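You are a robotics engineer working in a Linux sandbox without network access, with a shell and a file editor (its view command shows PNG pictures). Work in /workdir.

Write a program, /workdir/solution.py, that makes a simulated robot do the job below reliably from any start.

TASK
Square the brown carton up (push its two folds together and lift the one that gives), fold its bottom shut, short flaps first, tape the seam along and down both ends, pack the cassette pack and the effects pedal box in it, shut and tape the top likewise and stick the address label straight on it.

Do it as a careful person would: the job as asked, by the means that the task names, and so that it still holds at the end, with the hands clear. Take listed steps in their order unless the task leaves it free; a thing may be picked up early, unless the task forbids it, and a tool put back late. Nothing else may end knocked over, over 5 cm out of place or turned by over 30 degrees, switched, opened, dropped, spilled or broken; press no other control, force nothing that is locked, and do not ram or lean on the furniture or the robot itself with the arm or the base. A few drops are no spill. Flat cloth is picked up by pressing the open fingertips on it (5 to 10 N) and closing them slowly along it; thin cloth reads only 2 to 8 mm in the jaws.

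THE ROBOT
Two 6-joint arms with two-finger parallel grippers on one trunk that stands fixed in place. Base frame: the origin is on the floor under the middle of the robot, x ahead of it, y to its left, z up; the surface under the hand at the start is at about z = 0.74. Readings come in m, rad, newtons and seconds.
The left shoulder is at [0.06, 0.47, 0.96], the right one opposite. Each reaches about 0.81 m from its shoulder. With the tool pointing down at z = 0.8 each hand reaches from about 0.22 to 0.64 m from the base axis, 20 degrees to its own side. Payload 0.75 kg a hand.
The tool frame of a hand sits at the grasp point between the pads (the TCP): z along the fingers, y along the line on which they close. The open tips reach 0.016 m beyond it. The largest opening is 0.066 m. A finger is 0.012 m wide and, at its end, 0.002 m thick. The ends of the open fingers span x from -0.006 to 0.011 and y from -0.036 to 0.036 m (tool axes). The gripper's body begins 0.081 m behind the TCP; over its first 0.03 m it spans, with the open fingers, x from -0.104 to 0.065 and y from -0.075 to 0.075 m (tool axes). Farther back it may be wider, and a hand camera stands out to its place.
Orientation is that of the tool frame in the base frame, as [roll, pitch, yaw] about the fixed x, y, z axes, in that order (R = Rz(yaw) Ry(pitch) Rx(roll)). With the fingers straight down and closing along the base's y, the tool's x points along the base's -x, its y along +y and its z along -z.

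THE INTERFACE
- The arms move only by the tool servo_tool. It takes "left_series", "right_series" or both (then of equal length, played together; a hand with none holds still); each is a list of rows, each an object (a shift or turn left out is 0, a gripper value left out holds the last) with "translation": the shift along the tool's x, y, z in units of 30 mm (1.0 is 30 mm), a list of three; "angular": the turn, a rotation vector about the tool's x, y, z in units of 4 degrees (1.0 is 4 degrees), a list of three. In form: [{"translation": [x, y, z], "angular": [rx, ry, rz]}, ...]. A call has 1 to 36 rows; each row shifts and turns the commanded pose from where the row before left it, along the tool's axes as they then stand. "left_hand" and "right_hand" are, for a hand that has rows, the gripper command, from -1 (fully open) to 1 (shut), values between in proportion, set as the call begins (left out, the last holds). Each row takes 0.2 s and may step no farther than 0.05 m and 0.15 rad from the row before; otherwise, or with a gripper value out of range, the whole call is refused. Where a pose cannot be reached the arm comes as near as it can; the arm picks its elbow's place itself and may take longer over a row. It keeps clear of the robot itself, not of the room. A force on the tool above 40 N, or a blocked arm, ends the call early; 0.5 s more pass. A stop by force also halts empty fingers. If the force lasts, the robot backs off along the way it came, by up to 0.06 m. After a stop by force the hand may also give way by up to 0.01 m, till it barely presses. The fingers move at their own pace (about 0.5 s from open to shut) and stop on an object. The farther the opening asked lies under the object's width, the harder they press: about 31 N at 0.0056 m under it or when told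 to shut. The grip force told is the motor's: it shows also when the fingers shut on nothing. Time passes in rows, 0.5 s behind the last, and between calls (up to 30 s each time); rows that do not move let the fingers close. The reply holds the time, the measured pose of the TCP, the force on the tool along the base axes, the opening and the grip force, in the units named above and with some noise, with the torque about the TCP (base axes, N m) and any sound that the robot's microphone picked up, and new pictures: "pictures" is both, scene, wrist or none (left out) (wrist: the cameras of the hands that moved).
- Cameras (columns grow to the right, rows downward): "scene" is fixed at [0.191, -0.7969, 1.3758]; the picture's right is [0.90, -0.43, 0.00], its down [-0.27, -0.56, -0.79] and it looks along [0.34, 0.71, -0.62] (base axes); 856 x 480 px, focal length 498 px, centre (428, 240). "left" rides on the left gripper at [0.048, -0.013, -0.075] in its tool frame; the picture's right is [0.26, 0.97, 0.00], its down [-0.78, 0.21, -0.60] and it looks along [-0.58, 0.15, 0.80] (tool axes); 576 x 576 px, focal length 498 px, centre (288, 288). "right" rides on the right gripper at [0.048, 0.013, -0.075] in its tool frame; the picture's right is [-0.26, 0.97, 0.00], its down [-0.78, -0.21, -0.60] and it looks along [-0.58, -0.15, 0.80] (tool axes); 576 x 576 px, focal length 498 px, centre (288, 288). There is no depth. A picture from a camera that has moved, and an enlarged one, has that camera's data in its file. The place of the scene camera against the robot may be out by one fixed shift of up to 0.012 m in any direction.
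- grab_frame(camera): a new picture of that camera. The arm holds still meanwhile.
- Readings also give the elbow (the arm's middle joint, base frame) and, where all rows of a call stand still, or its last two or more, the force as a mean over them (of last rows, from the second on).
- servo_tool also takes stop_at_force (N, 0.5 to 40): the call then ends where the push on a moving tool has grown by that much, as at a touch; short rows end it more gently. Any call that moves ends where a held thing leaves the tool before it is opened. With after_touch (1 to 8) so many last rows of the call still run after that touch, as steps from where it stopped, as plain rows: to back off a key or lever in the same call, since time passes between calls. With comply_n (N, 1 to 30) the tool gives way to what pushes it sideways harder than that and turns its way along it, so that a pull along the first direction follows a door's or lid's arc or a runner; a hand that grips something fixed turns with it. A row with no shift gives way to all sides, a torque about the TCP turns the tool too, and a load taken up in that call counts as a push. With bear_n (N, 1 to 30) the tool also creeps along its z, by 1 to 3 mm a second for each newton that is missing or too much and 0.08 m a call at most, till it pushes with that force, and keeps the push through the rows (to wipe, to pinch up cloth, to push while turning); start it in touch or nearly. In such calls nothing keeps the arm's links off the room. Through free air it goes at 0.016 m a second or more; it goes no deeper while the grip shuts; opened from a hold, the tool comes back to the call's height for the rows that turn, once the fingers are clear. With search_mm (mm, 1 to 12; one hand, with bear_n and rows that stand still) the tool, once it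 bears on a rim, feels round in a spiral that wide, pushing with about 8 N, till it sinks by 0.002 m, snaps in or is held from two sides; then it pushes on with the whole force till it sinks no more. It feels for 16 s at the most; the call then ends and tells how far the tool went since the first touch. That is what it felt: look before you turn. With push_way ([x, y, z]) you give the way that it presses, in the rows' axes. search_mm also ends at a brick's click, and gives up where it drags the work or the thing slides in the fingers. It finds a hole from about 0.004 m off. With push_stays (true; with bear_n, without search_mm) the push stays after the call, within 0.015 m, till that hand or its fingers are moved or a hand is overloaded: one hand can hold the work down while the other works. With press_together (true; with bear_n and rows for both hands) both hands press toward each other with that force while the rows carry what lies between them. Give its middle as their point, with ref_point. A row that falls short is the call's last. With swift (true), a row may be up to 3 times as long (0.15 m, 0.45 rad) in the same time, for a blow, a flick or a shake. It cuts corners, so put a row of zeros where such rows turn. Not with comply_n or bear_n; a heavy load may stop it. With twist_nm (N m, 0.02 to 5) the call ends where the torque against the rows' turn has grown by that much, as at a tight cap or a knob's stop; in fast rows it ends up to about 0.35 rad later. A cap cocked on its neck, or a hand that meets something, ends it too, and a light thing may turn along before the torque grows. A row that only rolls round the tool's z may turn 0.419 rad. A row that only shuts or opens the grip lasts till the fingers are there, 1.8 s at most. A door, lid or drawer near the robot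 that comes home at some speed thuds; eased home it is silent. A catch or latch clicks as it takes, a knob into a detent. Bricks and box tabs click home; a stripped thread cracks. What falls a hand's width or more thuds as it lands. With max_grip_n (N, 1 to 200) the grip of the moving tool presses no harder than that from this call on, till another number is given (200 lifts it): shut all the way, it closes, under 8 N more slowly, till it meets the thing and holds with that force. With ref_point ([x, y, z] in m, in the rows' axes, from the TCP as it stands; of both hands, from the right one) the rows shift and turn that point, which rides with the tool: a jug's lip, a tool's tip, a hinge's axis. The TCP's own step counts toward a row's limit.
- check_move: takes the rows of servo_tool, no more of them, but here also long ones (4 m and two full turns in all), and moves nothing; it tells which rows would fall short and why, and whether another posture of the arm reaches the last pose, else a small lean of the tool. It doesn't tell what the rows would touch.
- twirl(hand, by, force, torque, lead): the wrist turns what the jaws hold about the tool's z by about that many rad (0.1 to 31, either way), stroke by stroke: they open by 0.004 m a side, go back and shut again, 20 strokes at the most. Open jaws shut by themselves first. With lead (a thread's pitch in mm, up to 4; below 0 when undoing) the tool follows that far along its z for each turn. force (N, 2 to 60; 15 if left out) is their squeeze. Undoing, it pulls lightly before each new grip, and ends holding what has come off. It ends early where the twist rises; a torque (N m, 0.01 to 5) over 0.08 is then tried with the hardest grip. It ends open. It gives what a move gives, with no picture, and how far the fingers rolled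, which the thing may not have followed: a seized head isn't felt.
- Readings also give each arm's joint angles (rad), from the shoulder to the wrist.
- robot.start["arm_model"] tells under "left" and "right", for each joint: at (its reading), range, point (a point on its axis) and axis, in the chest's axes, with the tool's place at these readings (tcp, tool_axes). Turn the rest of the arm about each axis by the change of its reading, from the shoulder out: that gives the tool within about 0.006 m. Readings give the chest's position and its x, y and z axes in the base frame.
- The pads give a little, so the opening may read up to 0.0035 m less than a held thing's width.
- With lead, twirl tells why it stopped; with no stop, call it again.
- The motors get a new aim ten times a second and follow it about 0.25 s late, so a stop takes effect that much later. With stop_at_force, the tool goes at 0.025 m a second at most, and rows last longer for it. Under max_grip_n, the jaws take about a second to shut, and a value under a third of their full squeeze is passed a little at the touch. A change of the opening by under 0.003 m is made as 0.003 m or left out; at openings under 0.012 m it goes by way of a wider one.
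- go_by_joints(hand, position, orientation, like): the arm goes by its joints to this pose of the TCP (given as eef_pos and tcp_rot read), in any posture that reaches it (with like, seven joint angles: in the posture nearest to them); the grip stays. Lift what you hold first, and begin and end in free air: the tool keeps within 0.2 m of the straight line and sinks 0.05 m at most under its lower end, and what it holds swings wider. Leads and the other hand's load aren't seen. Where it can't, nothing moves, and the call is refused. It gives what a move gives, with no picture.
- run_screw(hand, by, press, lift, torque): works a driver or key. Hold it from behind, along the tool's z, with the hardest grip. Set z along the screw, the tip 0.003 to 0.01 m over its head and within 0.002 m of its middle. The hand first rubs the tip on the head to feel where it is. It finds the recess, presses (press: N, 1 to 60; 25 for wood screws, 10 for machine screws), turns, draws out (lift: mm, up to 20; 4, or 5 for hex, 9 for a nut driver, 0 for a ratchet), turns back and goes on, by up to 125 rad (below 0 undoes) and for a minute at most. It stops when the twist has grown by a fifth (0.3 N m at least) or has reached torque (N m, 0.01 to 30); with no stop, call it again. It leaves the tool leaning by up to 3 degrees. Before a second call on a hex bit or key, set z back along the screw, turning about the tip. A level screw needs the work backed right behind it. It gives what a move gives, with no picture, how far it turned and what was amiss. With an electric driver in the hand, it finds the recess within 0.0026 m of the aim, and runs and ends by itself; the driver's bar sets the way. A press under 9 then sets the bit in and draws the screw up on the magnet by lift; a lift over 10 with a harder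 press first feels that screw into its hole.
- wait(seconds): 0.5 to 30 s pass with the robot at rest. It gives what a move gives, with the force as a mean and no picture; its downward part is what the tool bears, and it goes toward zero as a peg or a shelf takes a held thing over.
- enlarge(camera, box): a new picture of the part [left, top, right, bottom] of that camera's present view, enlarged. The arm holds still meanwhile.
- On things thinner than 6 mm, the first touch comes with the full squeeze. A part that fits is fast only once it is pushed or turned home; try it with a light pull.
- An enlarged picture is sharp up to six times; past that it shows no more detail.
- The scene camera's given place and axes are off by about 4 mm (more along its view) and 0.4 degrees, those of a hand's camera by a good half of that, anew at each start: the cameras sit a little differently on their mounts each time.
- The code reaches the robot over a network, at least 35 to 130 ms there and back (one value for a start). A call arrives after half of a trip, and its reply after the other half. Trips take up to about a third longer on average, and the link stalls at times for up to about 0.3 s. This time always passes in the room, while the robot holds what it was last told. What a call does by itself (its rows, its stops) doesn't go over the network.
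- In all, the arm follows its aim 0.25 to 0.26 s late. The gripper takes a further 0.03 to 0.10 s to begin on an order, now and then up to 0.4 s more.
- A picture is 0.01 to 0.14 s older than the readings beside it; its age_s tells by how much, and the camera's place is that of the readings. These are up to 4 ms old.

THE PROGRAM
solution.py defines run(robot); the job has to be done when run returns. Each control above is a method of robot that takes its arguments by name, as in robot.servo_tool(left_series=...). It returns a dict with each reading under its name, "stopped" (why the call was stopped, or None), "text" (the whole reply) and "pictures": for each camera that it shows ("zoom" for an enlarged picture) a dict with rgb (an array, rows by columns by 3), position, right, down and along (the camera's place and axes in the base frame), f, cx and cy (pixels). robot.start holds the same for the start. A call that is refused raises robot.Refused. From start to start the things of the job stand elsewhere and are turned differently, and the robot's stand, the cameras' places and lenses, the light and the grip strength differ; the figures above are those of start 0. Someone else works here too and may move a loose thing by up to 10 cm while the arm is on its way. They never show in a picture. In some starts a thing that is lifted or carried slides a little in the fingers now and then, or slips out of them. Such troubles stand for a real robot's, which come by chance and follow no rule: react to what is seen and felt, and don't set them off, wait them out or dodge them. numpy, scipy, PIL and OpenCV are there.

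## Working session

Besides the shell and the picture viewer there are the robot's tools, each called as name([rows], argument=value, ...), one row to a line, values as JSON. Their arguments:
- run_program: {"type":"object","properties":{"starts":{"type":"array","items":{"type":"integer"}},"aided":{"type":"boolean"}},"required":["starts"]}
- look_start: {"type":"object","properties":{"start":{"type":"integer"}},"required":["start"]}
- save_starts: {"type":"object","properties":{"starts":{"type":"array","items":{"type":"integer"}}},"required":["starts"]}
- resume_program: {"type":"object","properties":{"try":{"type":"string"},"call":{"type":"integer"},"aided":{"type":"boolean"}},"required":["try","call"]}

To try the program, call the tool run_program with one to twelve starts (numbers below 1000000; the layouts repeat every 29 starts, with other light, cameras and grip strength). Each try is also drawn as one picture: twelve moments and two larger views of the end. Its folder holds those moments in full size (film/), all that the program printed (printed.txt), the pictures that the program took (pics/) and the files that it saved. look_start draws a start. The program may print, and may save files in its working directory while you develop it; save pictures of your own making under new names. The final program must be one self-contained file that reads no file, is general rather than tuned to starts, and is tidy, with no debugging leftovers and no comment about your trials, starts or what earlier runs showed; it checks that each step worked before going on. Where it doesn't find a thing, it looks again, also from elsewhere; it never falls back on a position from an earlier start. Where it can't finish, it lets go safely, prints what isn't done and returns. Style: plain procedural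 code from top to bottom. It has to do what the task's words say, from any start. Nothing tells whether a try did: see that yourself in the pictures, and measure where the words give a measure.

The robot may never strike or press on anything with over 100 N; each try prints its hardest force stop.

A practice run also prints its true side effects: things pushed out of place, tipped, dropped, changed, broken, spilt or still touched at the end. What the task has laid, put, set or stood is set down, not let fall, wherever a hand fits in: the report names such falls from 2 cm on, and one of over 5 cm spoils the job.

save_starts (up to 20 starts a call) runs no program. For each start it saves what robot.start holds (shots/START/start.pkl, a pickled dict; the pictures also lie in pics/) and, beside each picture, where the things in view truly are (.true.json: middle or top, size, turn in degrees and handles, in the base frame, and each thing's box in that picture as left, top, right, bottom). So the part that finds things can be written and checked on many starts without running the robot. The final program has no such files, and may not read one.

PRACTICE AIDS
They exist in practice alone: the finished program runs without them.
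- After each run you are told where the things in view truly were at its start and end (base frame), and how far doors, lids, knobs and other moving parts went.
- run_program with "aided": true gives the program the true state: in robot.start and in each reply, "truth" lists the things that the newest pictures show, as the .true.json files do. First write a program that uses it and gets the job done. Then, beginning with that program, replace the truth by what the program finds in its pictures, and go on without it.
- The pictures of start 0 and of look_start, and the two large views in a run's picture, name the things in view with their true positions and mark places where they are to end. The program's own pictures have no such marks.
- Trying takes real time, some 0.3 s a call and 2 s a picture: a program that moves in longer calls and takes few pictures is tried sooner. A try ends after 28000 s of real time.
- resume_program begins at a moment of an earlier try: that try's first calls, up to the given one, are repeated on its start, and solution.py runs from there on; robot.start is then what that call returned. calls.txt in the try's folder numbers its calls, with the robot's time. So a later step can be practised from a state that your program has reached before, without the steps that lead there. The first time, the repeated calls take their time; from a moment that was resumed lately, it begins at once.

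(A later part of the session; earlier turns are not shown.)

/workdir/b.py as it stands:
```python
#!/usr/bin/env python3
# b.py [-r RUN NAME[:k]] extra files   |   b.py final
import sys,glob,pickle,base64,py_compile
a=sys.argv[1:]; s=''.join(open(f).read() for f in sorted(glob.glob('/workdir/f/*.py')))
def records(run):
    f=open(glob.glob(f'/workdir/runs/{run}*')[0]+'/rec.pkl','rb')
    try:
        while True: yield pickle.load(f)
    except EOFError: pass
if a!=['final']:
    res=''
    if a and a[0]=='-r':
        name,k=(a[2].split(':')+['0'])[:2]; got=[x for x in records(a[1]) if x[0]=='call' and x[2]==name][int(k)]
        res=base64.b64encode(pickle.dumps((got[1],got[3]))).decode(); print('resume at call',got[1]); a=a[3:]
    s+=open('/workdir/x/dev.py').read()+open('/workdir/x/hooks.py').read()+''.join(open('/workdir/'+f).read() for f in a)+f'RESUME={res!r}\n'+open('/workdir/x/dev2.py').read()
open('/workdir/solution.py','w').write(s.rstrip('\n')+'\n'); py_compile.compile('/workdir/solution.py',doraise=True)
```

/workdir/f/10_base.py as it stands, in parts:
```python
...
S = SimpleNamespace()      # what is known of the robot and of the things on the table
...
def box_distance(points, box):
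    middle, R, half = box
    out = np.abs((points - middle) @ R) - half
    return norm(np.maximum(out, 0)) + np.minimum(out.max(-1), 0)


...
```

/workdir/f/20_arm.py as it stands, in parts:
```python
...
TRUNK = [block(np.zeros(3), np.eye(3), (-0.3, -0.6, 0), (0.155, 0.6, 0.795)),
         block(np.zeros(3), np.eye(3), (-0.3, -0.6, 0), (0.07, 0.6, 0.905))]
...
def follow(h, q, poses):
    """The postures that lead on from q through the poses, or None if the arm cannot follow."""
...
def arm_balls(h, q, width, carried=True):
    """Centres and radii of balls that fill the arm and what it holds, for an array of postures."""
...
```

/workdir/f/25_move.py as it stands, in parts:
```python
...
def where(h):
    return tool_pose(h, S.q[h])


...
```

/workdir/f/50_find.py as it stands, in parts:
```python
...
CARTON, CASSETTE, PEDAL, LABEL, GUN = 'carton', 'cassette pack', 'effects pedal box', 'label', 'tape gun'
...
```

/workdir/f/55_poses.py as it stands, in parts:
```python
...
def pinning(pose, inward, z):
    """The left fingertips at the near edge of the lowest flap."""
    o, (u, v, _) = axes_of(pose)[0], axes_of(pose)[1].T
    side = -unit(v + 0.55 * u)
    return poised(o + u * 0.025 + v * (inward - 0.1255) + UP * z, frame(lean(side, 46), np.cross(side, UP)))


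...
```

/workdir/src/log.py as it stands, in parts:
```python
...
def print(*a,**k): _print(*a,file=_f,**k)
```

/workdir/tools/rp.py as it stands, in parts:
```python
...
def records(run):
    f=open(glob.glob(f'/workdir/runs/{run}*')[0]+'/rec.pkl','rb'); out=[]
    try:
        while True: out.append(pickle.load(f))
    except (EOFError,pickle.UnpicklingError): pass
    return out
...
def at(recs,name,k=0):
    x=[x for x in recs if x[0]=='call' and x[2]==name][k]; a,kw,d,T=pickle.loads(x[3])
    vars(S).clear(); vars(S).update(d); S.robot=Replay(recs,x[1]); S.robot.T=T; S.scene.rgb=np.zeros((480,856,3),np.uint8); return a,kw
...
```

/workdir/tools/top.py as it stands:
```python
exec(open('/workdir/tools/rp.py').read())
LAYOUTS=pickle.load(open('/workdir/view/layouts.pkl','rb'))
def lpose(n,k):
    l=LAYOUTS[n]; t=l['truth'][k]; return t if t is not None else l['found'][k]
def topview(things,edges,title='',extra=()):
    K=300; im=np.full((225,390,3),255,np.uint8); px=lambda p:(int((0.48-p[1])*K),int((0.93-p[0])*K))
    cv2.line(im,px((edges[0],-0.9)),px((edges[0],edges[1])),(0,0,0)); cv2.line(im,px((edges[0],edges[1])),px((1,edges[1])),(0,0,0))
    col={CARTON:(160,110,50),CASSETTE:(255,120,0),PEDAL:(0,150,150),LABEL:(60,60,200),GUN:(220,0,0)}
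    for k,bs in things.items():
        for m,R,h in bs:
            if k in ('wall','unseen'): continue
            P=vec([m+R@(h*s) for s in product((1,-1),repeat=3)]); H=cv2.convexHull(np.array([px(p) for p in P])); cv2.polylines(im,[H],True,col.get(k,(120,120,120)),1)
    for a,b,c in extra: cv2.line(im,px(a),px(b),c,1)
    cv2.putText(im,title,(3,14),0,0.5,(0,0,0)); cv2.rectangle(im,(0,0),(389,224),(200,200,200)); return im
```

```bash
cd /workdir; cat f/66_tape.py f/68_pack.py f/90_run.py x/dev.py x/hooks.py x/dev2.py; cat tools/lg.sh
```

```text
# ---------------------------------------------------------------- taping

def see_gun():
    """Measures how the gun sits in the right hand."""
    (p, R), (origin, axes), model = where(RIGHT), S.gun, gun_model()

    def seat(x):
        Q = rot(np.radians(x[3:]))
        return Q @ origin + x[:3], Q @ axes

    def shape(x):
        return [p + (seat(x)[0] + part @ seat(x)[1].T) @ R.T for part in model]

    views = [close_up(p + R @ (origin + axes @ ROLL), 0.16), picture(RIGHT)]
    guesses = [vec(0, 0, 0, 0, by, 0) for by in (-16, -8, 0, 8, 16)]
    x, _, quality = best_fit(views, shape, guesses, (0.002, 0.001, 0.002, 1, 4, 1), GUN)
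    if quality < GOOD_FIT:
        raise Trouble('the tape gun is not in the hand as it should be')
    S.gun = origin, axes = seat(x)
    take_up(RIGHT, np.vstack([balls_in(box, 0.02) for box in gun_boxes(origin, axes)]), WEIGHT[GUN], origin + axes @ vec(0.04, -0.01, 0))
    S.contact[RIGHT] = origin + axes @ ROLLER


def roll(*keys, off=NO_FORCE, step=0.005):
    move(RIGHT, *(moved(taping(*key), off) for key in keys), step=step, spin=4)


def take_gun():
    pick(RIGHT, GUN, gun_grip, 0.05, 0.024)
    (p, R), (origin, axes) = where(RIGHT), axes_of(S.pose[GUN], GUN_HEIGHT)
    S.gun = R.T @ (origin - p), R.T @ axes
    shift(RIGHT, UP * 0.12, step=0.012)
    see_gun()


def get_ready_to_tape():
    """The left hand holds the flaps shut, and the right one brings the gun's roller to end B."""
    hold_shut()
    take_gun()
    approach(RIGHT, taping(-0.17, 0.09, 80), *tape_way())
    see_gun()
    roll((-0.17, 0.025, 80), (-0.15, -0.02, 110), (-0.135, -0.05, 125), step=0.01)
    settle(RIGHT)
    see_gun()


def run_tape():
    """Runs the tape up end B, along the seam and down end A, and cuts it."""
    at, r = END + ROLLER_RADIUS, ROLLER_RADIUS
    press(LEFT, -UP * 18)
    roll((-at - 0.008, -0.055, 125))
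    wall = feel(RIGHT, taping(-at, -0.055, 125), S.d * 5.5)
    roll((-at, -0.01, 125, 5.5, 1), (-at, -0.01, 125), (-at - 0.003, 0.01, 115), (-END - 0.005, 0.022, 95), (-0.098, 0.02, 80), off=wall)
    top = feel(RIGHT, moved(taping(-0.098, r, 80), wall), -UP * 7)
    roll((-0.05, r, 74, 1, -7), (0.01, r, 70, 1, -7), off=wall + top)

    move(LEFT, holding(0.06, 0), holding(0.06, 0.008), holding(0.075, 0.02), holding(0.12, 0.03), step=0.006)
    approach(LEFT, steadying(0.045, 0.035), steadying(0, 0.01), steadying(0, 0), grip_to=0)
    move(LEFT, steadying(0, 0.01), step=0.012)
    move(LEFT, steadying(0, 0), (*steadying(0, 0), -UP * 22), step=0.005)

    roll((0.06, r, 56, 1, -9), (0.098, r, 45, 1, -9), (0.098, r, 45), (0.105, 0.024, 42), (END + 0.024, 0.02, 38),
         (at + 0.012, -0.012, 32), off=wall + top)
    wall = top + feel(RIGHT, moved(taping(at, -0.012, 32), top), -S.d * 5.5)
    roll((at, -0.035, 28, -5.5, -1), (at, -0.055, 25, -5.5, -1), (at, -0.055, 35, -4), (at, -0.055, 55, -4),
         (at, -0.055, 55), (at + 0.015, -0.06, 55), (at + 0.025, -0.07, 55), off=wall)

    move(LEFT, steadying(0, 0), steadying(0.01, 0.025), steadying(0.08, 0.09), step=0.01)
    park(LEFT)
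    roll((0.16, -0.06, 55), (0.16, 0.1, 55), step=0.02)


def put_gun_back():
    see_gun()
    roll((-0.05, 0.13, 70), step=0.02)
    end = put_back_pose(RIGHT)
    approach(RIGHT, moved(end, UP * 0.12), end)
    see_gun()
    set_down(RIGHT, put_back_pose(RIGHT), S.pose[GUN])


def tape_seam():
    attempt(get_ready_to_tape)
    run_tape()
    put_gun_back()
    park(RIGHT)
    if min(look_at_carton(expect={NEAR: 90, FAR: 90})[[NEAR, FAR]]) < 80:
        raise Trouble('the tape does not hold the flaps')


# ---------------------------------------------------------------- turning over and packing

def turn_over():
    """Both hands clamp the carton by its ends and roll it onto its taped bottom."""
    make_room(swept(working_moves(S.site)[:2]))
    pose = look_at_carton()
    keys = flip_keys(pose, S.site)
    for h, above in ((RIGHT, UP * 0.08 - S.f * 0.05), (LEFT, UP * 0.1)):
        poses = [pose_[:2] for pose_ in flip_poses(h, keys)]
        near = moved(poses[0], -SIDE[h] * S.d * 0.018)
        approach(h, moved(near, above), near, *poses, grip_to=WIDE * (h == LEFT))
        move(h, near, step=0.015)
    if has_moved(pose, look_at_carton()):
        raise Trouble('the carton is not where it was')
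    keys = flip_keys(S.pose[CARTON], S.site)
    for h in HANDS:
        move(h, flip_poses(h, keys)[0], step=0.01)
        settle(h)
    steps = [4, 4, 6, 6] + [4] * 9 + [16, 4, 4]
    rows = [row for a, b, count in zip(keys, keys[1:], steps) for row in between([a, b], count)]
    play({h: flip_poses(h, rows[:-8]) for h in HANDS})
    play({h: flip_poses(h, rows[-8:]) for h in HANDS}, may_slip=True)
    S.rim = UPRIGHT
    note_carton(vec(*S.site, 0, 0, 0, 0, 0))
    move(LEFT, moved(aim(LEFT), S.d * 0.02 + UP * 0.05), moved(aim(LEFT), S.d * 0.04 + UP * 0.17))
    shift(RIGHT, -S.f * 0.08 - S.d * 0.02 + UP * 0.2)
    for h in HANDS:
        park(h)
    look_at_carton()


def bring_near(name):
    """The left hand brings one of the goods into the right hand's reach."""
    for _ in range(3):
        if loading_worth(name, S.pose[name]) > 0.03:
            return
        value, place = handover_place(name)
        carry(name, place if value > 0 else parking_place(name, site_balls(S.pose[CARTON])))
        park(LEFT)
    raise Trouble(f'the {name} cannot be brought into reach')


def pack(name):
    """The right hand sets one of the goods on the carton's floor."""
    look_again(name)
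    recentre()
    bring_near(name)
    way = [loading(name, *key) for key in LOAD_WAY[name]]
    pick(RIGHT, name, lambda pose, z: loading_grip(name, pose, z), WIDE, GOODS[name][1] - 0.0015,
         [loading_grip(name, S.pose[name], 0.2), *way])
    shift(RIGHT, UP * 0.2)
    look_at_carton()
    way = [loading(name, *key) for key in LOAD_WAY[name]]
    move(RIGHT, way[0])
    settle(RIGHT)
    move(RIGHT, *way[1:], step=0.008)
    if lag(RIGHT)[2] < -0.01:
        move(RIGHT, *way[::-1], step=0.008)
        raise Trouble(f'the {name} did not go down to the floor')
    del S.held[RIGHT]
    take_up(RIGHT)
    move(RIGHT, way[-1], way[-1], grip=WIDE, may_slip=True)
    move(RIGHT, moved(way[-1], UP * 0.04), moved(way[-1], UP * 0.19 + S.f * 0.005), step=0.012)
    view = picture(RIGHT)
    park(RIGHT)


# ---------------------------------------------------------------- the label

def take_label():
    """The left hand peels the label off its feeder."""
    look_again(LABEL)
    S.skew = label_skew()
    _, before, on, *peel = reach_for(LEFT, LABEL, lambda pose: peeling(pose, S.skew), 0.03)
    move(LEFT, before, step=0.01)
    settle(LEFT)
    move(LEFT, on, step=0.005)
    grip(LEFT, 0)
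    move(LEFT, *peel, step=0.005, may_slip=True)
    shift(LEFT, UP * 0.1)


def stick_label():
    """The left hand lays the label on, and the right one presses it down."""
    look_at_carton()
    way = [laying(*key, S.skew) for key in LAY]
    move(LEFT, way[0], spin=4)
    settle(LEFT)
    move(LEFT, *way[1:], step=0.005, may_slip=True)
    approach(RIGHT, dabbing(-0.05, 0.06), dabbing(-0.045, 0), dabbing(0.05, 0), grip_to=0.04)
    dab(-0.045, False)
    move(LEFT, laying(0.043, 0.016, S.skew), grip=0.012, may_slip=True)
    move(LEFT, laying(0.05, 0.018, S.skew), laying(0.11, 0.018, S.skew), step=0.004, may_slip=True)
    move(LEFT, laying(0.17, 0.08, S.skew), step=0.012)
    park(LEFT)
    for s in (-0.02, 0.005, 0.028, 0.05):
        dab(s)
    move(RIGHT, dabbing(0.05, 0.08))
    park(RIGHT)


def dab(s, lift=True):
    if S.force[RIGHT].any():
        shift(RIGHT, UP * 0.012, step=0.006)
    move(RIGHT, dabbing(s, 0.012), step=0.012)
    move(RIGHT, dabbing(s, 0), (*dabbing(s, 0), -UP * 8), step=0.005)
    if lift:
        move(RIGHT, dabbing(s, 0), dabbing(s, 0.012), step=0.006)


# ---------------------------------------------------------------- the job

def get_to_know_the_table():
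    calibrate()
    survey()
    choose_site()


def open_carton():
    attempt(square_up)
    attempt(stand_up)


def shut_and_tape():
    fold_flaps()
    tape_seam()


def pack_goods():
    attempt(turn_over)
    for name in GOODS:
        attempt(pack, name)


def label_carton():
    attempt(take_label)
    stick_label()


def run(robot):
    steps = [('finding the things', get_to_know_the_table), ('squaring the carton up', open_carton),
             ('shutting and taping the bottom', shut_and_tape), ('packing the goods', pack_goods),
             ('shutting and taping the top', shut_and_tape), ('sticking the label on', label_carton)]
    wake(robot)
    for k, (_, step) in enumerate(steps):
        try:
            step()
        except Trouble as trouble:
            print(f'Stopped, since {trouble}. Not done: {", ".join(name for name, _ in steps[k:])}.')
            let_go()
            return
    print('The carton is packed, taped and labelled.')
# ======== development wrapper
import pickle,base64,traceback,time,sys
np.set_printoptions(precision=3,suppress=True,linewidth=220)
D=SimpleNamespace(n=0,T={},Tn={},last={},depth=0,pics=0)
_log=open('log.txt','w',buffering=1); _v=open('verbose.txt','w',buffering=1)
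def log(*a): print(f'[{D.n}]',*a,file=_log); print(f'[{D.n}]',*a,file=_v)
def vlog(*a): print(f'[{D.n}]',*a,file=_v)
def state():
    d={k:v for k,v in vars(S).items() if k not in ('robot',)}
    if 'reply' in d: d['reply']={k:v for k,v in d['reply'].items() if k not in ('pictures','truth','arm_model')}
    if 'scene' in d: d['scene']=SimpleNamespace(**{**vars(d['scene']),'rgb':None})
    return d
def restore(d,robot):
    vars(S).clear(); vars(S).update(d); S.robot=robot; S.scene.rgb=np.zeros((480,856,3),np.uint8)
class Proxy:
    def __init__(s,robot): s.rb=robot; s.start=robot.start; s.Refused=robot.Refused; s.f=open('rec.pkl','wb'); s.note(robot.start)
    def note(s,r):
        if r.get('truth'):
            D.last={t['name']:t for t in r['truth']}; D.T.update(D.last); D.Tn.update({k:D.n for k in D.last})
    def __getattr__(s,name):
        f=getattr(s.rb,name)
        def g(**k):
            D.n+=1
            try: r=f(**k)
            except s.Refused as e: vlog('  refused',name,e); raise
            s.note(r)
            rr={a:b for a,b in r.items() if a!='pictures'}; rr['pictures']={a:{**b,'rgb':cv2.imencode('.png',b['rgb'],[cv2.IMWRITE_PNG_COMPRESSION,1])[1]} for a,b in (r.get('pictures') or {}).items()}
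            pickle.dump(('reply',D.n,name,rr),s.f); s.f.flush()
            ex=[l for l in r['text'].split('\n') if l.startswith('heard') or 'out of reach' in l]
            if ex or r.get('stopped'): log('  !!',name,(r.get('stopped') or '')[:110],[x[:130] for x in ex])
            return r
        return g
def _snap(name):
    f=globals()[name]
    def g(*a,**k):
        try: pickle.dump(('call',D.n,name,pickle.dumps((a,k,state(),D.T))),S.robot.f)
        except Exception as e: pickle.dump(('call',D.n,name,pickle.dumps(((),{},state(),D.T))),S.robot.f)
        S.robot.f.flush(); quiet=name in QUIET
        (vlog if quiet else log)(' '*D.depth+'>',name,*[x for x in a if isinstance(x,(str,int,float))]); D.depth+=1
        try: r=f(*a,**k)
        except Trouble as e:
            if not getattr(e,'seen',0): e.seen=1; log(' '*D.depth+'TROUBLE',e,[x.name+':'+str(x.lineno) for x in traceback.extract_tb(e.__traceback__) if x.name!='g'])
            raise
        finally: D.depth-=1
        if name in AFTER: r=AFTER[name](r,*a,**k)
        return r
    globals()[name]=g
_play=play
def play(paths,*a,**k):
    try: return _play(paths,*a,**k)
    finally:
        fr=[x for x in traceback.extract_stack()[:-1] if x.name not in ('move','grip','press','shift','g')][-1]
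        for h in paths: vlog('   ',fr.name,fr.lineno,h[0],where(h)[0],'lag',(lag(h)*1000).round(1),'F',S.force[h].round(0),vec(S.reply[h+'_contact_force']).round(0),'w',round(S.width[h]*1000,1))
QUIET=set(); AFTER={}; TRACE=[]
TN={'carton':'brown carton','cassette pack':'cassette pack','effects pedal box':'effects pedal box','label':'address label','tape gun':'red tape gun'}
def tpose(name):
    t=D.T.get(TN[name]); return None if t is None else vec(*t['centre'][:2],t['yaw']-(90 if name==LABEL else 0))
def tc():
    t=D.last.get('brown carton'); s=f"{t['centre']} yaw {t['yaw']} tilt {t['tilt']}" if t else '-'
    return s+' '+' '.join(''.join(w[0] for w in n.split()[2:4])+'='+str(round(x['now'])) for n,x in sorted(D.last.items()) if 'now' in x)
def snap(c,r=0.22,tag=''): v=close_up(c,r); log('   T',tag,tc()); return v
TRACE='''calibrate solve_calibration survey choose_site lay_out carry pin_lower_flap lift_fold square_up stand_up recentre brace fold_end_a fold_end_b fold_near_flap hold_shut take_gun get_ready_to_tape run_tape put_gun_back
turn_over bring_near pack take_label stick_label let_go check_table open_carton shut_and_tape pack_goods label_carton tape_seam look_again look_at_carton locate opening_angle see_gun feel pick set_down'''.split()
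QUIET={'look_again','look_at_carton','opening_angle','see_gun','feel','pick','set_down','solve_calibration'}
_fit=fit
def fit(*a,**k): r=_fit(*a,**k); D.q=r[2]; return r
_bfit=best_fit
def best_fit(*a,**k): r=_bfit(*a,**k); D.q=r[2]; return r
def _cal(r,*a): log('  off',np.degrees(r[0][LEFT]).round(1),np.degrees(r[0][RIGHT]).round(1)); return r
def perr(name):
    t=tpose(name); x=S.pose[name]
    return '?' if t is None else vec((x[0]-t[0])*1000,(x[1]-t[1])*1000,wrap(x[2]-t[2],180 if name in GOODS else 360)).round(1)
def _look(r,name,*a): log('      see',name[:8],S.pose[name],'err',perr(name),f'q{D.q:.2f}'); return r
def tcs():
    t=D.last.get('brown carton'); x=S.pose[CARTON]
    if not t: return '-'
    g=lambda k:round(D.last['brown carton '+k]['now']) if 'brown carton '+k in D.last else None
    end='bottom' if len(x)==4 or S.rim==BOTTOM_UP else 'top'
    c=vec(t['centre'][:2]); k=180 if len(x)>4 else 360
    if len(x)>4: y=heading(x[2]-90)[:2]; e=c-x[:2]; e=e-y*np.sign(e@y)*HALF_SHORT if abs(e@y)>0.04 else e
    else: e=c-x[:2]
    return f"err {(-e*1000).round(0)} {wrap(x[2]-t['yaw'],k):.0f} z{t['centre'][2]} tilt{t['tilt']} lw{g('left wall')} "+(' '.join(f"{w[0]}{g(w+' '+end+' flap')}" for w in ('front','left','back','right')) if len(x)>4 else '')
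def _lc(r,*a,**k): x=S.pose[CARTON]; log('      carton',x[:2],x[2:].round(0),f'q{D.q:.2f}',tcs()); return r
def _oa(r,*a): log('      angle',r and round(r,1),'over',round(S.over_fold,1),f'q{D.q:.2f}',tcs()); return r
def _gun(r):
    t=D.last.get('red tape gun'); p,R=where(RIGHT)
    log('      gun psi',np.degrees(np.arctan2(S.gun[1][2,0],abs(S.gun[1][0,0]))).round(1),(S.contact[RIGHT]*1000).round(),f'q{D.q:.2f}','err',t and ((p+R@S.gun[0]-t['centre'])*1000).round()); return r
def _feel(r,h,*a,**k): log('      feel',h,(r*1000).round(1),'lag',(lag(h)*1000).round(1)); return r
def _site(r): log('      site',S.site,'edges',round(S.near_edge,3),round(S.left_edge,3),*[f'{n[:3]} {perr(n)}' for n in TN]); return r
AFTER.update(solve_calibration=_cal,look_again=_look,look_at_carton=_lc,opening_angle=_oa,see_gun=_gun,feel=_feel,choose_site=_site)
for _n in TRACE:
    if _n in globals(): _snap(_n)
_run=globals().get('dev_run') or run
def run(robot):
    t=time.process_time(); p=Proxy(robot)
    if RESUME:
        D.n,blob=pickle.loads(base64.b64decode(RESUME)); D.args,_,d,D.T=pickle.loads(blob); restore(d,p)
    try: _run(p)
    except Exception: log(traceback.format_exc()[-1200:])
    try: pickle.dump(('call',D.n,'END',pickle.dumps(((),{},state(),D.T))),p.f); p.f.flush()
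    except Exception: pass
    log('END cpu',round(time.process_time()-t))
#!/bin/bash
# lg.sh [lastN pics] [cols] [width] : log of the newest run + montage of its last pictures
d=$(ls -d /workdir/runs/*/ | sort | tail -1); echo $d; cat $d/log.txt $d/printed.txt | cut -c1-${W:-200} | tail -${T:-70}
[ -n "$1" ] && python3 /workdir/tools/mont.py /workdir/view/a.png ${2:-3} ${3:-480} $(ls $d/pics/*.png | grep -v '/000_' | tail -$1)
exit 0
```

```bash
cd /workdir; cat tools/w2.py; cat tools/rp.py; ./b.py
```

```text
exec(open('/workdir/tools/top.py').read())
ims=[]
def setup(n):
    start_state(n); l=LAYOUTS[n]; S.near_edge,S.left_edge=l['edges']; S.gap=0.02
    for k in TN: note(k,lpose(n,k))
    for h in HANDS: S.q[h]=vec(-SIDE[h]*0.6,-0.1,1.75,0,1.45,0); aim_here(h)
if __name__=='__main__':
  for n in map(int,sys.argv[1:]) if sys.argv[1:] else range(29):
    setup(n); t0=time.time(); choose_site(); t1=time.time(); start=S.pose[CARTON]; sw=lambda p:vec(squaring_room(p),worth(squaring_moves(p))/10)*1000; w0=sw(start).round(); P=squaring_place(); t2=time.time()
    zone=np.vstack([swept(squaring_moves(P)+working_moves(S.site)),lying_balls(P,(100,120,140)),site_balls(S.site),*[lying_balls(x,[0]) for x in sliding(start,P)]])
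    out=[]; old={k:S.things[k] for k in TN}
    for name in GOODS:
        if gap_to(zone,S.things[name])<0.008:
            x=parking_place(name,zone); out.append(f'{name[:3]} room {room_at(name,x,zone)*1000:.0f} way {carrying_way(name,S.pose[name],x)[0]:.2f}'); note(name,x)
    print(n,S.site,round(worth(working_moves(S.site)),2),'sq',w0,*(['->',P,sw(P).round()] if P is not start else []),out,np.round([t1-t0,t2-t1,time.time()-t2]),flush=True)
    note(CARTON,P); th=dict(S.things); th['o']=old[CARTON]+old[PEDAL]+old[CASSETTE]; th['site']=[block(*axes_of(S.site),(-END,-0.078,0),(END,0.078,0.1))]
    z=zone[zone[:,2]-zone[:,3]<0.81]; ims.append(topview(th,(S.near_edge,S.left_edge),str(n),[(p,p,(255,0,255)) for p in z]))
  tile(ims,5,390)
# offline replay helpers
import glob,pickle,json,os,sys,time
exec(''.join(open(f).read() for f in sorted(glob.glob('/workdir/f/*.py'))))
np.set_printoptions(precision=3,suppress=True,linewidth=220)
def records(run):
    f=open(glob.glob(f'/workdir/runs/{run}*')[0]+'/rec.pkl','rb'); out=[]
    try:
        while True: out.append(pickle.load(f))
    except (EOFError,pickle.UnpicklingError): pass
    return out
def decode(r): return {**r,'pictures':{a:{**b,'rgb':cv2.imdecode(b['rgb'],1)} for a,b in r['pictures'].items()}}
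class Done(Exception): pass
class Replay:
    class Refused(Exception): pass
    def __init__(s,recs,n): s.r={x[1]:x for x in recs if x[0]=='reply'}; s.n=n; s.T={}
    def __getattr__(s,name):
        def g(**k):
            s.n+=1; s.k=k
            if s.n not in s.r or s.r[s.n][2]!=name: raise Done(f'{s.n} {name}')
            r=decode(s.r[s.n][3]); s.T.update({t['name']:t for t in r.get('truth',[])}); return r
        return g
def at(recs,name,k=0):
    x=[x for x in recs if x[0]=='call' and x[2]==name][k]; a,kw,d,T=pickle.loads(x[3])
    vars(S).clear(); vars(S).update(d); S.robot=Replay(recs,x[1]); S.robot.T=T; S.scene.rgb=np.zeros((480,856,3),np.uint8); return a,kw
def save(p,rgb): cv2.imwrite(p,np.ascontiguousarray(rgb[:,:,::-1]))
def tile(ims,cols,w,path='/workdir/view/a.png'):
    ims=[cv2.resize(i,(w,int(i.shape[0]*w/i.shape[1])),interpolation=cv2.INTER_AREA) for i in ims]; rows=[]
    for k in range(0,len(ims),cols):
        r=ims[k:k+cols]; H=max(i.shape[0] for i in r); rows.append(np.hstack([np.pad(i,((0,H-i.shape[0]),(0,0),(0,0))) for i in r]+[np.zeros((H,w*(cols-len(r)),3),np.uint8)]))
    save(path,np.vstack(rows))
TN={'carton':'brown carton','cassette pack':'cassette pack','effects pedal box':'effects pedal box','label':'address label','tape gun':'red tape gun'}
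def tpose(T,name):
    t=T.get(TN[name])
    return None if t is None else vec(*t['centre'][:2],t['yaw']-(90 if name==LABEL else 0))
def perr(x,t,name):
    if x is None or t is None: return None
    return vec((x[0]-t[0])*1000,(x[1]-t[1])*1000,wrap(x[2]-t[2],180 if name in GOODS else 360)).round(1)
def draw(view,shape,x,name,col=(0,255,0),im=None):
    im=np.ascontiguousarray(view.rgb.copy()) if im is None else im; e=cut_up(shape,x)(x); v=visible(view,e.mean(1),shape(x)[0],name)
    for a,b in project(view,e[v]): cv2.line(im,tuple((a*16).astype(int).tolist()),tuple(((a+(b-a)*0.6)*16).astype(int).tolist()),col,1,cv2.LINE_AA,4)
    return im
def start_state(n):
    st=pickle.load(open(f'/workdir/shots/{n}/start.pkl','rb')); vars(S).clear(); S.rng=np.random.default_rng(0)
    for name in 'q width goal sent force way trim bend carried load contact rest pose held'.split(): setattr(S,name,{})
    S.offset={h:np.zeros(6) for h in HANDS}; S.camera_error={c:np.zeros(6) for c in (SCENE,LEFT,RIGHT)}; S.things={'wall':[block(np.zeros(3),np.eye(3),(0.95,-2,0),(2,2,2))]}; S.gap=0.015
    take_readings(st); S.scene=view_of(st['pictures'][SCENE],SCENE)
    for h in HANDS: take_up(h); aim_here(h)
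    T={}; S.table_tint={SCENE:table_tint([S.scene])}; note_leaflet(find_leaflet(S.scene)); S.near_edge,S.left_edge=table_edges(S.scene)
    for c in ('left','right','scene'): T.update({t['name']:t for t in json.load(open(f'/workdir/shots/{n}/pics/000_{c}.true.json'))['things']})
    return st,T
```

run_program(starts=[9,20], aided=true)

```text
start 9: the program ran to its end; ended at 575 s after 381 calls; force stops 0; side effects: none; picture: runs/097_start9/film.png
truly, at the start (base frame, m): brown carton middle [0.49, -0.055, 0.742], turned -90.0 degrees; cassette pack middle [0.548, 0.108, 0.775], turned 164.0 degrees; brown carton inside top [0.445, -0.055, 0.818], turned -90.0 degrees; effects pedal box middle [0.387, 0.18, 0.764], turned -94.0 degrees; address label middle [0.62, 0.24, 0.815], turned -90.0 degrees; brown carton back bottom flap middle [0.401, -0.205, 0.751], turned to 0.0 degrees (shut 90.0, open 0.0); brown carton front bottom flap middle [0.401, -0.055, 0.742], turned to 0.0 degrees (shut 90.0, open 0.0); brown carton back wall middle [0.49, -0.205, 0.751], turned to 178.0 degrees (shut 90.0, open 0.0); brown carton left bottom flap middle [0.405, -0.025, 0.748], turned to 0.0 degrees (shut 90.0, open 0.0); brown carton left wall middle [0.49, -0.025, 0.748], turned to 2.0 degrees (shut 90.0, open 0.0); brown carton back top flap middle [0.579, -0.205, 0.751], turned to 0.0 degrees (shut 90.0, open 0.0); brown carton front top flap middle [0.579, -0.055, 0.742], turned to 0.0 degrees (shut 90.0, open 0.0); brown carton left top flap middle [0.575, -0.025, 0.748], turned to 0.0 degrees (shut 90.0, open 0.0); label feeder middle [0.646, 0.24, 0.777], turned -90.0 degrees; red tape gun middle [0.529, -0.486, 0.769], turned 10.0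 degrees
truly, at the end (base frame, m): brown carton middle [0.511, -0.1, 0.866], turned 129.0 degrees; cassette pack middle [0.501, 0.225, 0.775], turned -98.0 degrees; brown carton inside top [0.452, -0.149, 0.911], turned 129.0 degrees; effects pedal box middle [0.387, 0.18, 0.764], turned -94.0 degrees; address label middle [0.62, 0.24, 0.815], turned -90.0 degrees; red tape gun middle [0.529, -0.486, 0.769], turned 10.0 degrees; brown carton left bottom flap middle [0.517, -0.229, 0.951], turned to 0.2 degrees (shut 90.0, open 0.0); brown carton back bottom flap middle [0.388, -0.192, 0.955], turned to 0.1 degrees (shut 90.0, open 0.0); brown carton left wall middle [0.517, -0.229, 0.866], turned to 87.4 degrees (shut 90.0, open 0.0); brown carton back wall middle [0.388, -0.192, 0.866], turned to 92.6 degrees (shut 90.0, open 0.0); label feeder middle [0.646, 0.24, 0.777], turned -90.0 degrees
truly, parts that move: brown carton back bottom flap turns from 90 (shut) to 0 (open) degrees: 0 at the start, 0 to 0.1 on the way, 0.1 at the end; brown carton front bottom flap turns from 90 (shut) to 0 (open) degrees: 0 at the start, -0.2 to 0 on the way, -0 at the end; brown carton back wall turns from 90 (shut) to 0 (open) degrees: 178 at the start, 46.4 to 178 on the way, 92.6 at the end; brown carton left bottom flap turns from 90 (shut) to 0 (open) degrees: 0 at the start, 0 to 0.2 on the way, 0.2 at the end; brown carton left wall turns from 90 (shut) to 0 (open) degrees: 2 at the start, 2 to 133.6 on the way, 87.4 at the end; brown carton back top flap turns from 90 (shut) to 0 (open) degrees: 0 at the start, -0.7 to 1 on the way, 0.6 at the end; brown carton front top flap turns from 90 (shut) to 0 (open) degrees: 0 at the start, -0.1 to 2.1 on the way, 0.4 at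 the end; brown carton left top flap turns from 90 (shut) to 0 (open) degrees: 0 at the start, 0 to 0 on the way, 0 at the end
Trying again, since a move of the left hand was cut short.
Trying again, since a move of the left hand was cut short.
Trying again, since a move of the left hand was cut short.
Stopped, since a move of the left hand was cut short. Not done: shutting and taping the bottom, packing the goods, shutting and taping the top, sticking the label on.

start 20: the program ran to its end; ended at 266 s after 193 calls; force stops 0; side effects: none; picture: runs/097_start20/film.png
truly, at the start (base frame, m): brown carton middle [0.41, -0.121, 0.742], turned -75.0 degrees; cassette pack middle [0.416, 0.067, 0.775], turned -4.0 degrees; brown carton inside top [0.367, -0.133, 0.818], turned -75.0 degrees; effects pedal box middle [0.382, 0.193, 0.764], turned 47.0 degrees; address label middle [0.561, 0.03, 0.815], turned -85.0 degrees; brown carton back bottom flap middle [0.363, -0.289, 0.751], turned to 0.0 degrees (shut 90.0, open 0.0); brown carton back wall middle [0.449, -0.266, 0.751], turned to 178.0 degrees (shut 90.0, open 0.0); brown carton front bottom flap middle [0.324, -0.144, 0.742], turned to 0.0 degrees (shut 90.0, open 0.0); brown carton left bottom flap middle [0.32, -0.114, 0.748], turned to 0.0 degrees (shut 90.0, open 0.0); brown carton left wall middle [0.402, -0.092, 0.748], turned to 2.0 degrees (shut 90.0, open 0.0); brown carton back top flap middle [0.535, -0.243, 0.751], turned to 0.0 degrees (shut 90.0, open 0.0); brown carton front top flap middle [0.496, -0.098, 0.742], turned to 0.0 degrees (shut 90.0, open 0.0); brown carton left top flap middle [0.484, -0.07, 0.748], turned to 0.0 degrees (shut 90.0, open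 0.0); label feeder middle [0.586, 0.032, 0.777], turned -85.0 degrees; red tape gun middle [0.43, -0.551, 0.769], turned 8.0 degrees; carton leaflet middle [0.736, -0.296, 0.873], turned -82.0 degrees
truly, at the end (base frame, m): brown carton middle [0.428, -0.188, 0.742], turned -115.0 degrees; cassette pack middle [0.416, 0.067, 0.775], turned -4.0 degrees; brown carton inside top [0.387, -0.169, 0.818], turned -115.0 degrees; effects pedal box middle [0.382, 0.193, 0.764], turned 47.0 degrees; address label middle [0.561, 0.03, 0.815], turned -85.0 degrees; red tape gun middle [0.43, -0.551, 0.769], turned 8.0 degrees; brown carton back top flap middle [0.446, -0.361, 0.751], turned to 0.0 degrees (shut 90.0, open 0.0); brown carton back wall middle [0.365, -0.324, 0.751], turned to 178.0 degrees (shut 90.0, open 0.0); brown carton right bottom flap middle [0.275, -0.316, 0.744], turned to -0.0 degrees (shut 90.0, open 0.0); brown carton back bottom flap middle [0.285, -0.287, 0.751], turned to 0.0 degrees (shut 90.0, open 0.0); brown carton front top flap middle [0.509, -0.225, 0.742], turned to 0.0 degrees (shut 90.0, open 0.0); brown carton left top flap middle [0.518, -0.196, 0.748], turned to 0.0 degrees (shut 90.0, open 0.0); carton leaflet middle [0.736, -0.296, 0.873], turned -82.0 degrees; brown carton left wall middle [0.441, -0.161, 0.748], turned to 2.0 degrees (shut 90.0, open 0.0)
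truly, parts that move: brown carton back bottom flap turns from 90 (shut) to 0 (open) degrees: 0 at the start, 0 to 0 on the way, 0 at the end; brown carton back wall turns from 90 (shut) to 0 (open) degrees: 178 at the start, 178 to 178 on the way, 178 at the end; brown carton front bottom flap turns from 90 (shut) to 0 (open) degrees: 0 at the start, 0 to 0 on the way, 0 at the end; brown carton left bottom flap turns from 90 (shut) to 0 (open) degrees: 0 at the start, 0 to 0 on the way, 0 at the end; brown carton left wall turns from 90 (shut) to 0 (open) degrees: 2 at the start, 2 to 2 on the way, 2 at the end; brown carton back top flap turns from 90 (shut) to 0 (open) degrees: 0 at the start, 0 to 0 on the way, 0 at the end; brown carton front top flap turns from 90 (shut) to 0 (open) degrees: 0 at the start, 0 to 0 on the way, 0 at the end; brown carton left top flap turns from 90 (shut) to 0 (open) degrees: 0 at the start, 0 to 0 on the way, 0 at the end
Trying again, since a move of the left hand was cut short.
Trying again, since a move of the left hand was cut short.
Trying again, since a move of the left hand was cut short.
Stopped, since a move of the left hand was cut short. Not done: squaring the carton up, shutting and taping the bottom, packing the goods, shutting and taping the top, sticking the label on.
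```

```bash
cd /workdir; for d in runs/097_start9 runs/097_start20; do cat $d/log.txt | cut -c1-230 | head -70; done
```

```text
[4] > calibrate
[123]   off [-0.6  0.2  0.2  2.  -0.7 -0.9] [-0.6  0.1  0.2  2.1 -1.2  1.9]
[124] > survey
[125]  > locate tape gun
[125]  > locate carton
[125]  > locate label
[125]  > locate effects pedal box
[125]  > locate cassette pack
[125] > choose_site
[125]       site [  0.45   -0.135 130.   ] edges 0.316 0.404 car [0.4 1.1 0.6] cas [ 1.1 -0.7  1.2] eff [1.  0.5 0.3] lab [1.  1.1 0.1] tap [3.2 2.5 0.1]
[125] > open_carton
[125]  > square_up
[125]   > lay_out
[125]    > carry cassette pack
[130]       see cassette [  0.55    0.11  -15.848] err [2.4 1.7 0.2] q0.33
[146]       see cassette [ 0.503  0.229 83.114] err [1.9 3.7 1.1] q0.29
[153]       see carton [  0.491  -0.054 -89.62 ] err [1.4 0.5 0.4] q0.31
[158]       see carton [   0.495   -0.087 -101.656] err [2.  0.9 0.3] q0.30
[160]   > pin_lower_flap
[165]       see carton [   0.494   -0.085 -101.586] err [0.8 2.8 0.4] q0.30
[168]       feel left [0.  0.  0.5] lag [ 1.4 -0.4  0. ]
[172]   > lift_fold
[178]       see carton [   0.503   -0.089 -103.955] err [0.8 2.  0. ] q0.26
[181]       feel right [ 0.   0.  -0.5] lag [ 1.  -0.2  1.3]
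[184]       angle 55.8 over 120 q0.30 err [1. 2.] 0 z0.742 tilt0 lw54 
[188]       angle 74.1 over 120 q0.29 err [1. 2.] 1 z0.742 tilt0 lw73 
[192]       angle 87.8 over 130.4 q0.32 err [2. 2.] 0 z0.742 tilt0 lw88 
[196]       angle 90.1 over 131.8 q0.31 err [2. 3.] 1 z0.742 tilt0 lw90 
[203]       carton [ 0.504 -0.086] [-103.   90.] q0.30 err [2. 2.] 1 z0.742 tilt0 lw90 
[203]  > stand_up
[211]       carton [ 0.503 -0.089] [-104.   91.] q0.23 err [ 1. -1.] 0 z0.742 tilt0 lw90 
[226]       carton [ 0.449 -0.139] [130.  -0.   2.   1.  -2.   1.] q0.20 err [-1.  1.] -0 z0.866 tilt90 lw89 f0 l0 b0 r0
[226] > shut_and_tape
[226]  > fold_end_a
[226]   > recentre
[226]   > brace
[230]       carton [ 0.452 -0.137] [130.  -2.  -1.   2.   1.   2.] q0.21 err [3. 4.] 0 z0.866 tilt90 lw89 f0 l0 b0 r0
[245]   !! servo_tool stopped in row 1 (left hand): the held thing left the tool; the commanded pose is now the measured one []
[245]   TROUBLE a move of the left hand was cut short ['fold_end_a:1962', 'move:379', 'play:2334', 'play:374', 'check_stop:350']
[245]  > let_go
[260]  > check_table
[262]       carton [ 0.453 -0.143] [130.  -3.   2.  -6.  -0.   1.] q0.25 err [-0.  4.] -0 z0.866 tilt90 lw87 fNone l0 b0 rNone
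[262]  > fold_end_a
[262]   > recentre
[262]   > brace
[267]       carton [ 0.456 -0.141] [130.  -3.   1.  -6.   2.   2.] q0.22 err [2. 6.] 0 z0.866 tilt90 lw87 f0 l0 b0 r73
[280]   !! servo_tool stopped in row 1 (left hand): the held thing left the tool; the commanded pose is now the measured one []
[280]   TROUBLE a move of the left hand was cut short ['fold_end_a:1962', 'move:379', 'play:2334', 'play:374', 'check_stop:350']
[280]  > let_go
[295]  > check_table
[297]       carton [ 0.453 -0.148] [130.  -3.   3.  -6.  -1.   1.] q0.24 err [-1.  4.] 0 z0.866 tilt90 lw87 fNone l0 b0 rNone
[297]  > fold_end_a
[297]   > recentre
[302]       carton [ 0.456 -0.146] [131.  -4.   1.  -6.   1.   2.] q0.21 err [1. 6.] 1 z0.866 tilt90 lw87 f0 l0 b0 r77
[311]       carton [ 0.45  -0.134] [130.  -3.   1.  -5.   1.   2.] q0.21 err [1. 6.] 0 z0.866 tilt90 lw87 f0 l0 b0 r77
[311]   > brace
[315]       carton [ 0.451 -0.133] [130.  -4.   1.  -5.   2.   2.] q0.22 err [1. 6.] 0 z0.866 tilt90 lw87 f0 l0 b0 r77
[328]   !! servo_tool stopped in row 1 (left hand): the held thing left the tool; the commanded pose is now the measured one []
[328]   TROUBLE a move of the left hand was cut short ['fold_end_a:1962', 'move:379', 'play:2334', 'play:374', 'check_stop:350']
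[328]  > let_go
[332]   !! servo_tool stopped in row 3 (left hand): the held thing left the tool; the commanded pose is now the measured one []
[344]  > check_table
[346]       carton [ 0.448 -0.14 ] [130.  -3.   3.  -5.  -1.   2.] q0.24 err [-1.  4.] 0 z0.866 tilt90 lw87 fNone l0 b0 rNone
[346]  > fold_end_a
[346]   > recentre
[346]   > brace
[351]       carton [ 0.448 -0.14 ] [131.  -3.   4.  -6.  -1.   1.] q0.21 err [-2.  4.] 1 z0.866 tilt90 lw87 f0 l0 b0 r79
[366]   !! servo_tool stopped in row 1 (left hand): the held thing left the tool; the commanded pose is now the measured one []
[366]   TROUBLE a move of the left hand was cut short ['fold_end_a:1962', 'move:379', 'play:2334', 'play:374', 'check_stop:350']
[366] > let_go
[3] > calibrate
[119]   off [-1.3  0.1 -0.4  4.1  1.   1.2] [ 0.  -0.4  0.2  0.2  0.4 -1.1]
[120] > survey
[121]  > locate tape gun
[121]  > locate carton
[121]  > locate label
[121]  > locate effects pedal box
[121]  > locate cassette pack
[121] > choose_site
[121]       site [  0.43  -0.15 130.  ] edges 0.228 0.304 car [-1.   1.7 -0.4] cas [1.  1.9 0.4] eff [-0.8  1.1  0.9] lab [ 1.5  0.2 -0.9] tap [-0.3 -2.3 -0.7]
[121] > open_carton
[121]  > square_up
[121]   > lay_out
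[126]       see carton [  0.409  -0.12  -75.383] err [-1.1  1.5 -0.4] q0.25
[131]       see carton [   0.427   -0.187 -113.917] err [-2.   0.9  0.1] q0.28
[132]   > pin_lower_flap
[137]       see carton [   0.429   -0.188 -113.856] err [ 0.  -0.   0.1] q0.15
[138]   !! servo_tool  ["left hand out of reach, approached as far as the arm can: row 3 (row 3: the arm would meet the robot's body; short by 0.008 m and "]
[138]    TROUBLE a move of the left hand was cut short ['pin_lower_flap:1821', 'move:379', 'play:2334', 'play:374', 'check_stop:350']
[138]  > let_go
[143]  > check_table
[145]       see carton [   0.427   -0.188 -113.808] err [-1.5  0.5  0.2] q0.23
[145]  > square_up
[145]   > lay_out
[150]       see carton [   0.427   -0.187 -113.622] err [-2.   1.4  0.4] q0.29
[155]       see carton [   0.426   -0.186 -115.038] err [-2.3  2.  -0. ] q0.28
[156]   > pin_lower_flap
[161]       see carton [   0.427   -0.188 -114.869] err [-0.7  0.4  0.1] q0.15
[162]   !! servo_tool  ["left hand out of reach, approached as far as the arm can: row 3 (row 3: the arm would meet the robot's body; short by 0.009 m and "]
[162]    TROUBLE a move of the left hand was cut short ['pin_lower_flap:1821', 'move:379', 'play:2334', 'play:374', 'check_stop:350']
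[162]  > let_go
[167]  > check_table
[169]       see carton [   0.426   -0.186 -115.043] err [-1.6  1.6 -0. ] q0.23
[169]  > square_up
[169]   > lay_out
[169]   > pin_lower_flap
[174]       see carton [   0.43    -0.189 -114.927] err [ 1.6 -1.5  0.1] q0.15
[175]   !! servo_tool  ["left hand out of reach, approached as far as the arm can: row 3 (row 3: the arm would meet the robot's body; short by 0.009 m and "]
[175]    TROUBLE a move of the left hand was cut short ['pin_lower_flap:1821', 'move:379', 'play:2334', 'play:374', 'check_stop:350']
[175]  > let_go
[180]  > check_table
[182]       see carton [   0.426   -0.187 -115.202] err [-1.7  1.3 -0.2] q0.23
[182]  > square_up
[182]   > lay_out
[182]   > pin_lower_flap
[187]       see carton [   0.431   -0.189 -114.603] err [ 2.7 -1.1  0.4] q0.16
[188]   !! servo_tool  ["left hand out of reach, approached as far as the arm can: row 3 (row 3: the arm would meet the robot's body; short by 0.009 m and "]
[188]    TROUBLE a move of the left hand was cut short ['pin_lower_flap:1821', 'move:379', 'play:2334', 'play:374', 'check_stop:350']
[188] > let_go
[193] END cpu 54
```

View /workdir/runs/097_start9/film.png

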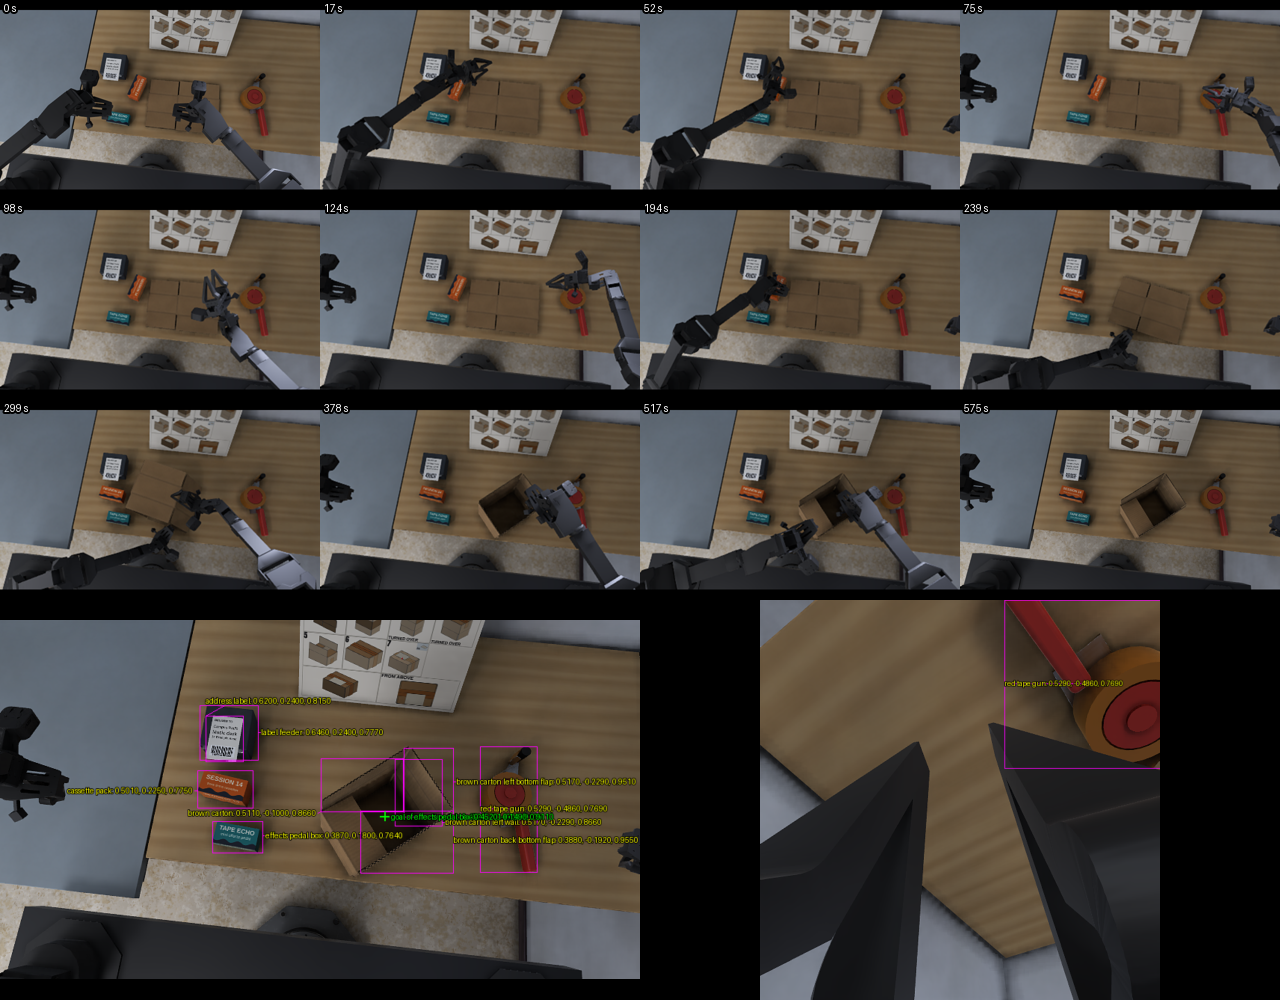

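```bash
cd /workdir; cat > /tmp/a.py <<'E'
exec(open('/workdir/tools/rp.py').read())
R_=records('097_start20')
for x in R_:
    if x[0]=='reply' and x[1] in(138,):print(x[3]['text'][:700])
at(R_,'let_go')
print(S.q[LEFT],where(LEFT))
pose=S.pose[CARTON]
for z in (0.035,0.01,0):
    q=follow(LEFT,S.q[LEFT],[pinning(pose,-0.016,z)])
    c,r=arm_balls(LEFT,q,0)
    for b in TRUNK:
        d=box_distance(c[0],b)-r; k=d.argmin(); print(z,k,c[0][k],d.min())
c,r=arm_balls(LEFT,S.q[LEFT][None],0)
for b in TRUNK:
    d=box_distance(c[0],b)-r; k=d.argmin(); print(k,c[0][k],d.min())
E
python3 /tmp/a.py; grep -l "meet the robot" runs/*/log.txt runs/*/printed.txt 2>/dev/null | head -20; grep -l check_move exp/* src/* x/* 2>/dev/null
```

```text
time_s: 200.1
left_eef_pos: [0.2887, -0.1417, 0.7764]
left_tcp_rot: [2.351, 0.096, 0.722]
left_contact_force: [-3.3, 8.4, 9.5]
left_torque: [-0.07, 0.77, -0.37]
left_width: 0.0
left_gripper_force: 25.6
left_joint angles: [1.286, 0.922, 0.0, 1.281, -0.967, 0.298, -0.244]
left_elbow: [0.1371, 0.2061, 1.094]
left hand out of reach, approached as far as the arm can: row 3 (row 3: the arm would meet the robot's body; short by 0.008 m and 0.0 rad)
right_eef_pos: [0.3997, -0.4712, 1.0421]
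right_tcp_rot: [-3.141, 0.046, 3.121]
right_contact_force: [0.8, 0.1, -1.2]
right_torque: [0.0, -0.09, 0.03]
right_width: 0.0659
right_gripper_force: 0.0
right_joint angles: [-0.003, -0.093, 0.0, 1.738, 0.0, 1.45,
[-1.31   0.925  1.274  1.038  0.315  0.266] (array([ 0.28 , -0.148,  0.78 ]), array([[ 0.794,  0.427,  0.432],
       [ 0.607, -0.537, -0.585],
       [-0.018,  0.728, -0.686]]))
0.035 18 [ 0.209 -0.062  0.809] 0.03541074617038137
0.035 29 [ 0.17  -0.129  0.864] 0.06803377850066503
0.01 29 [ 0.17  -0.129  0.839] 0.014418244164687233
0.01 44 [0.091 0.355 1.012] 0.06410892494816285
0 29 [ 0.17  -0.129  0.829] 0.005098894363006111
0 44 [0.091 0.354 1.009] 0.061469305477792974
18 [ 0.206 -0.065  0.802] 0.031537613034348794
29 [ 0.168 -0.131  0.858] 0.0659946777568283
runs/032_start9/log.txt
runs/097_start20/log.txt
exp/e2.py
exp/id2.py
exp/k1.py
x/c2.py
```

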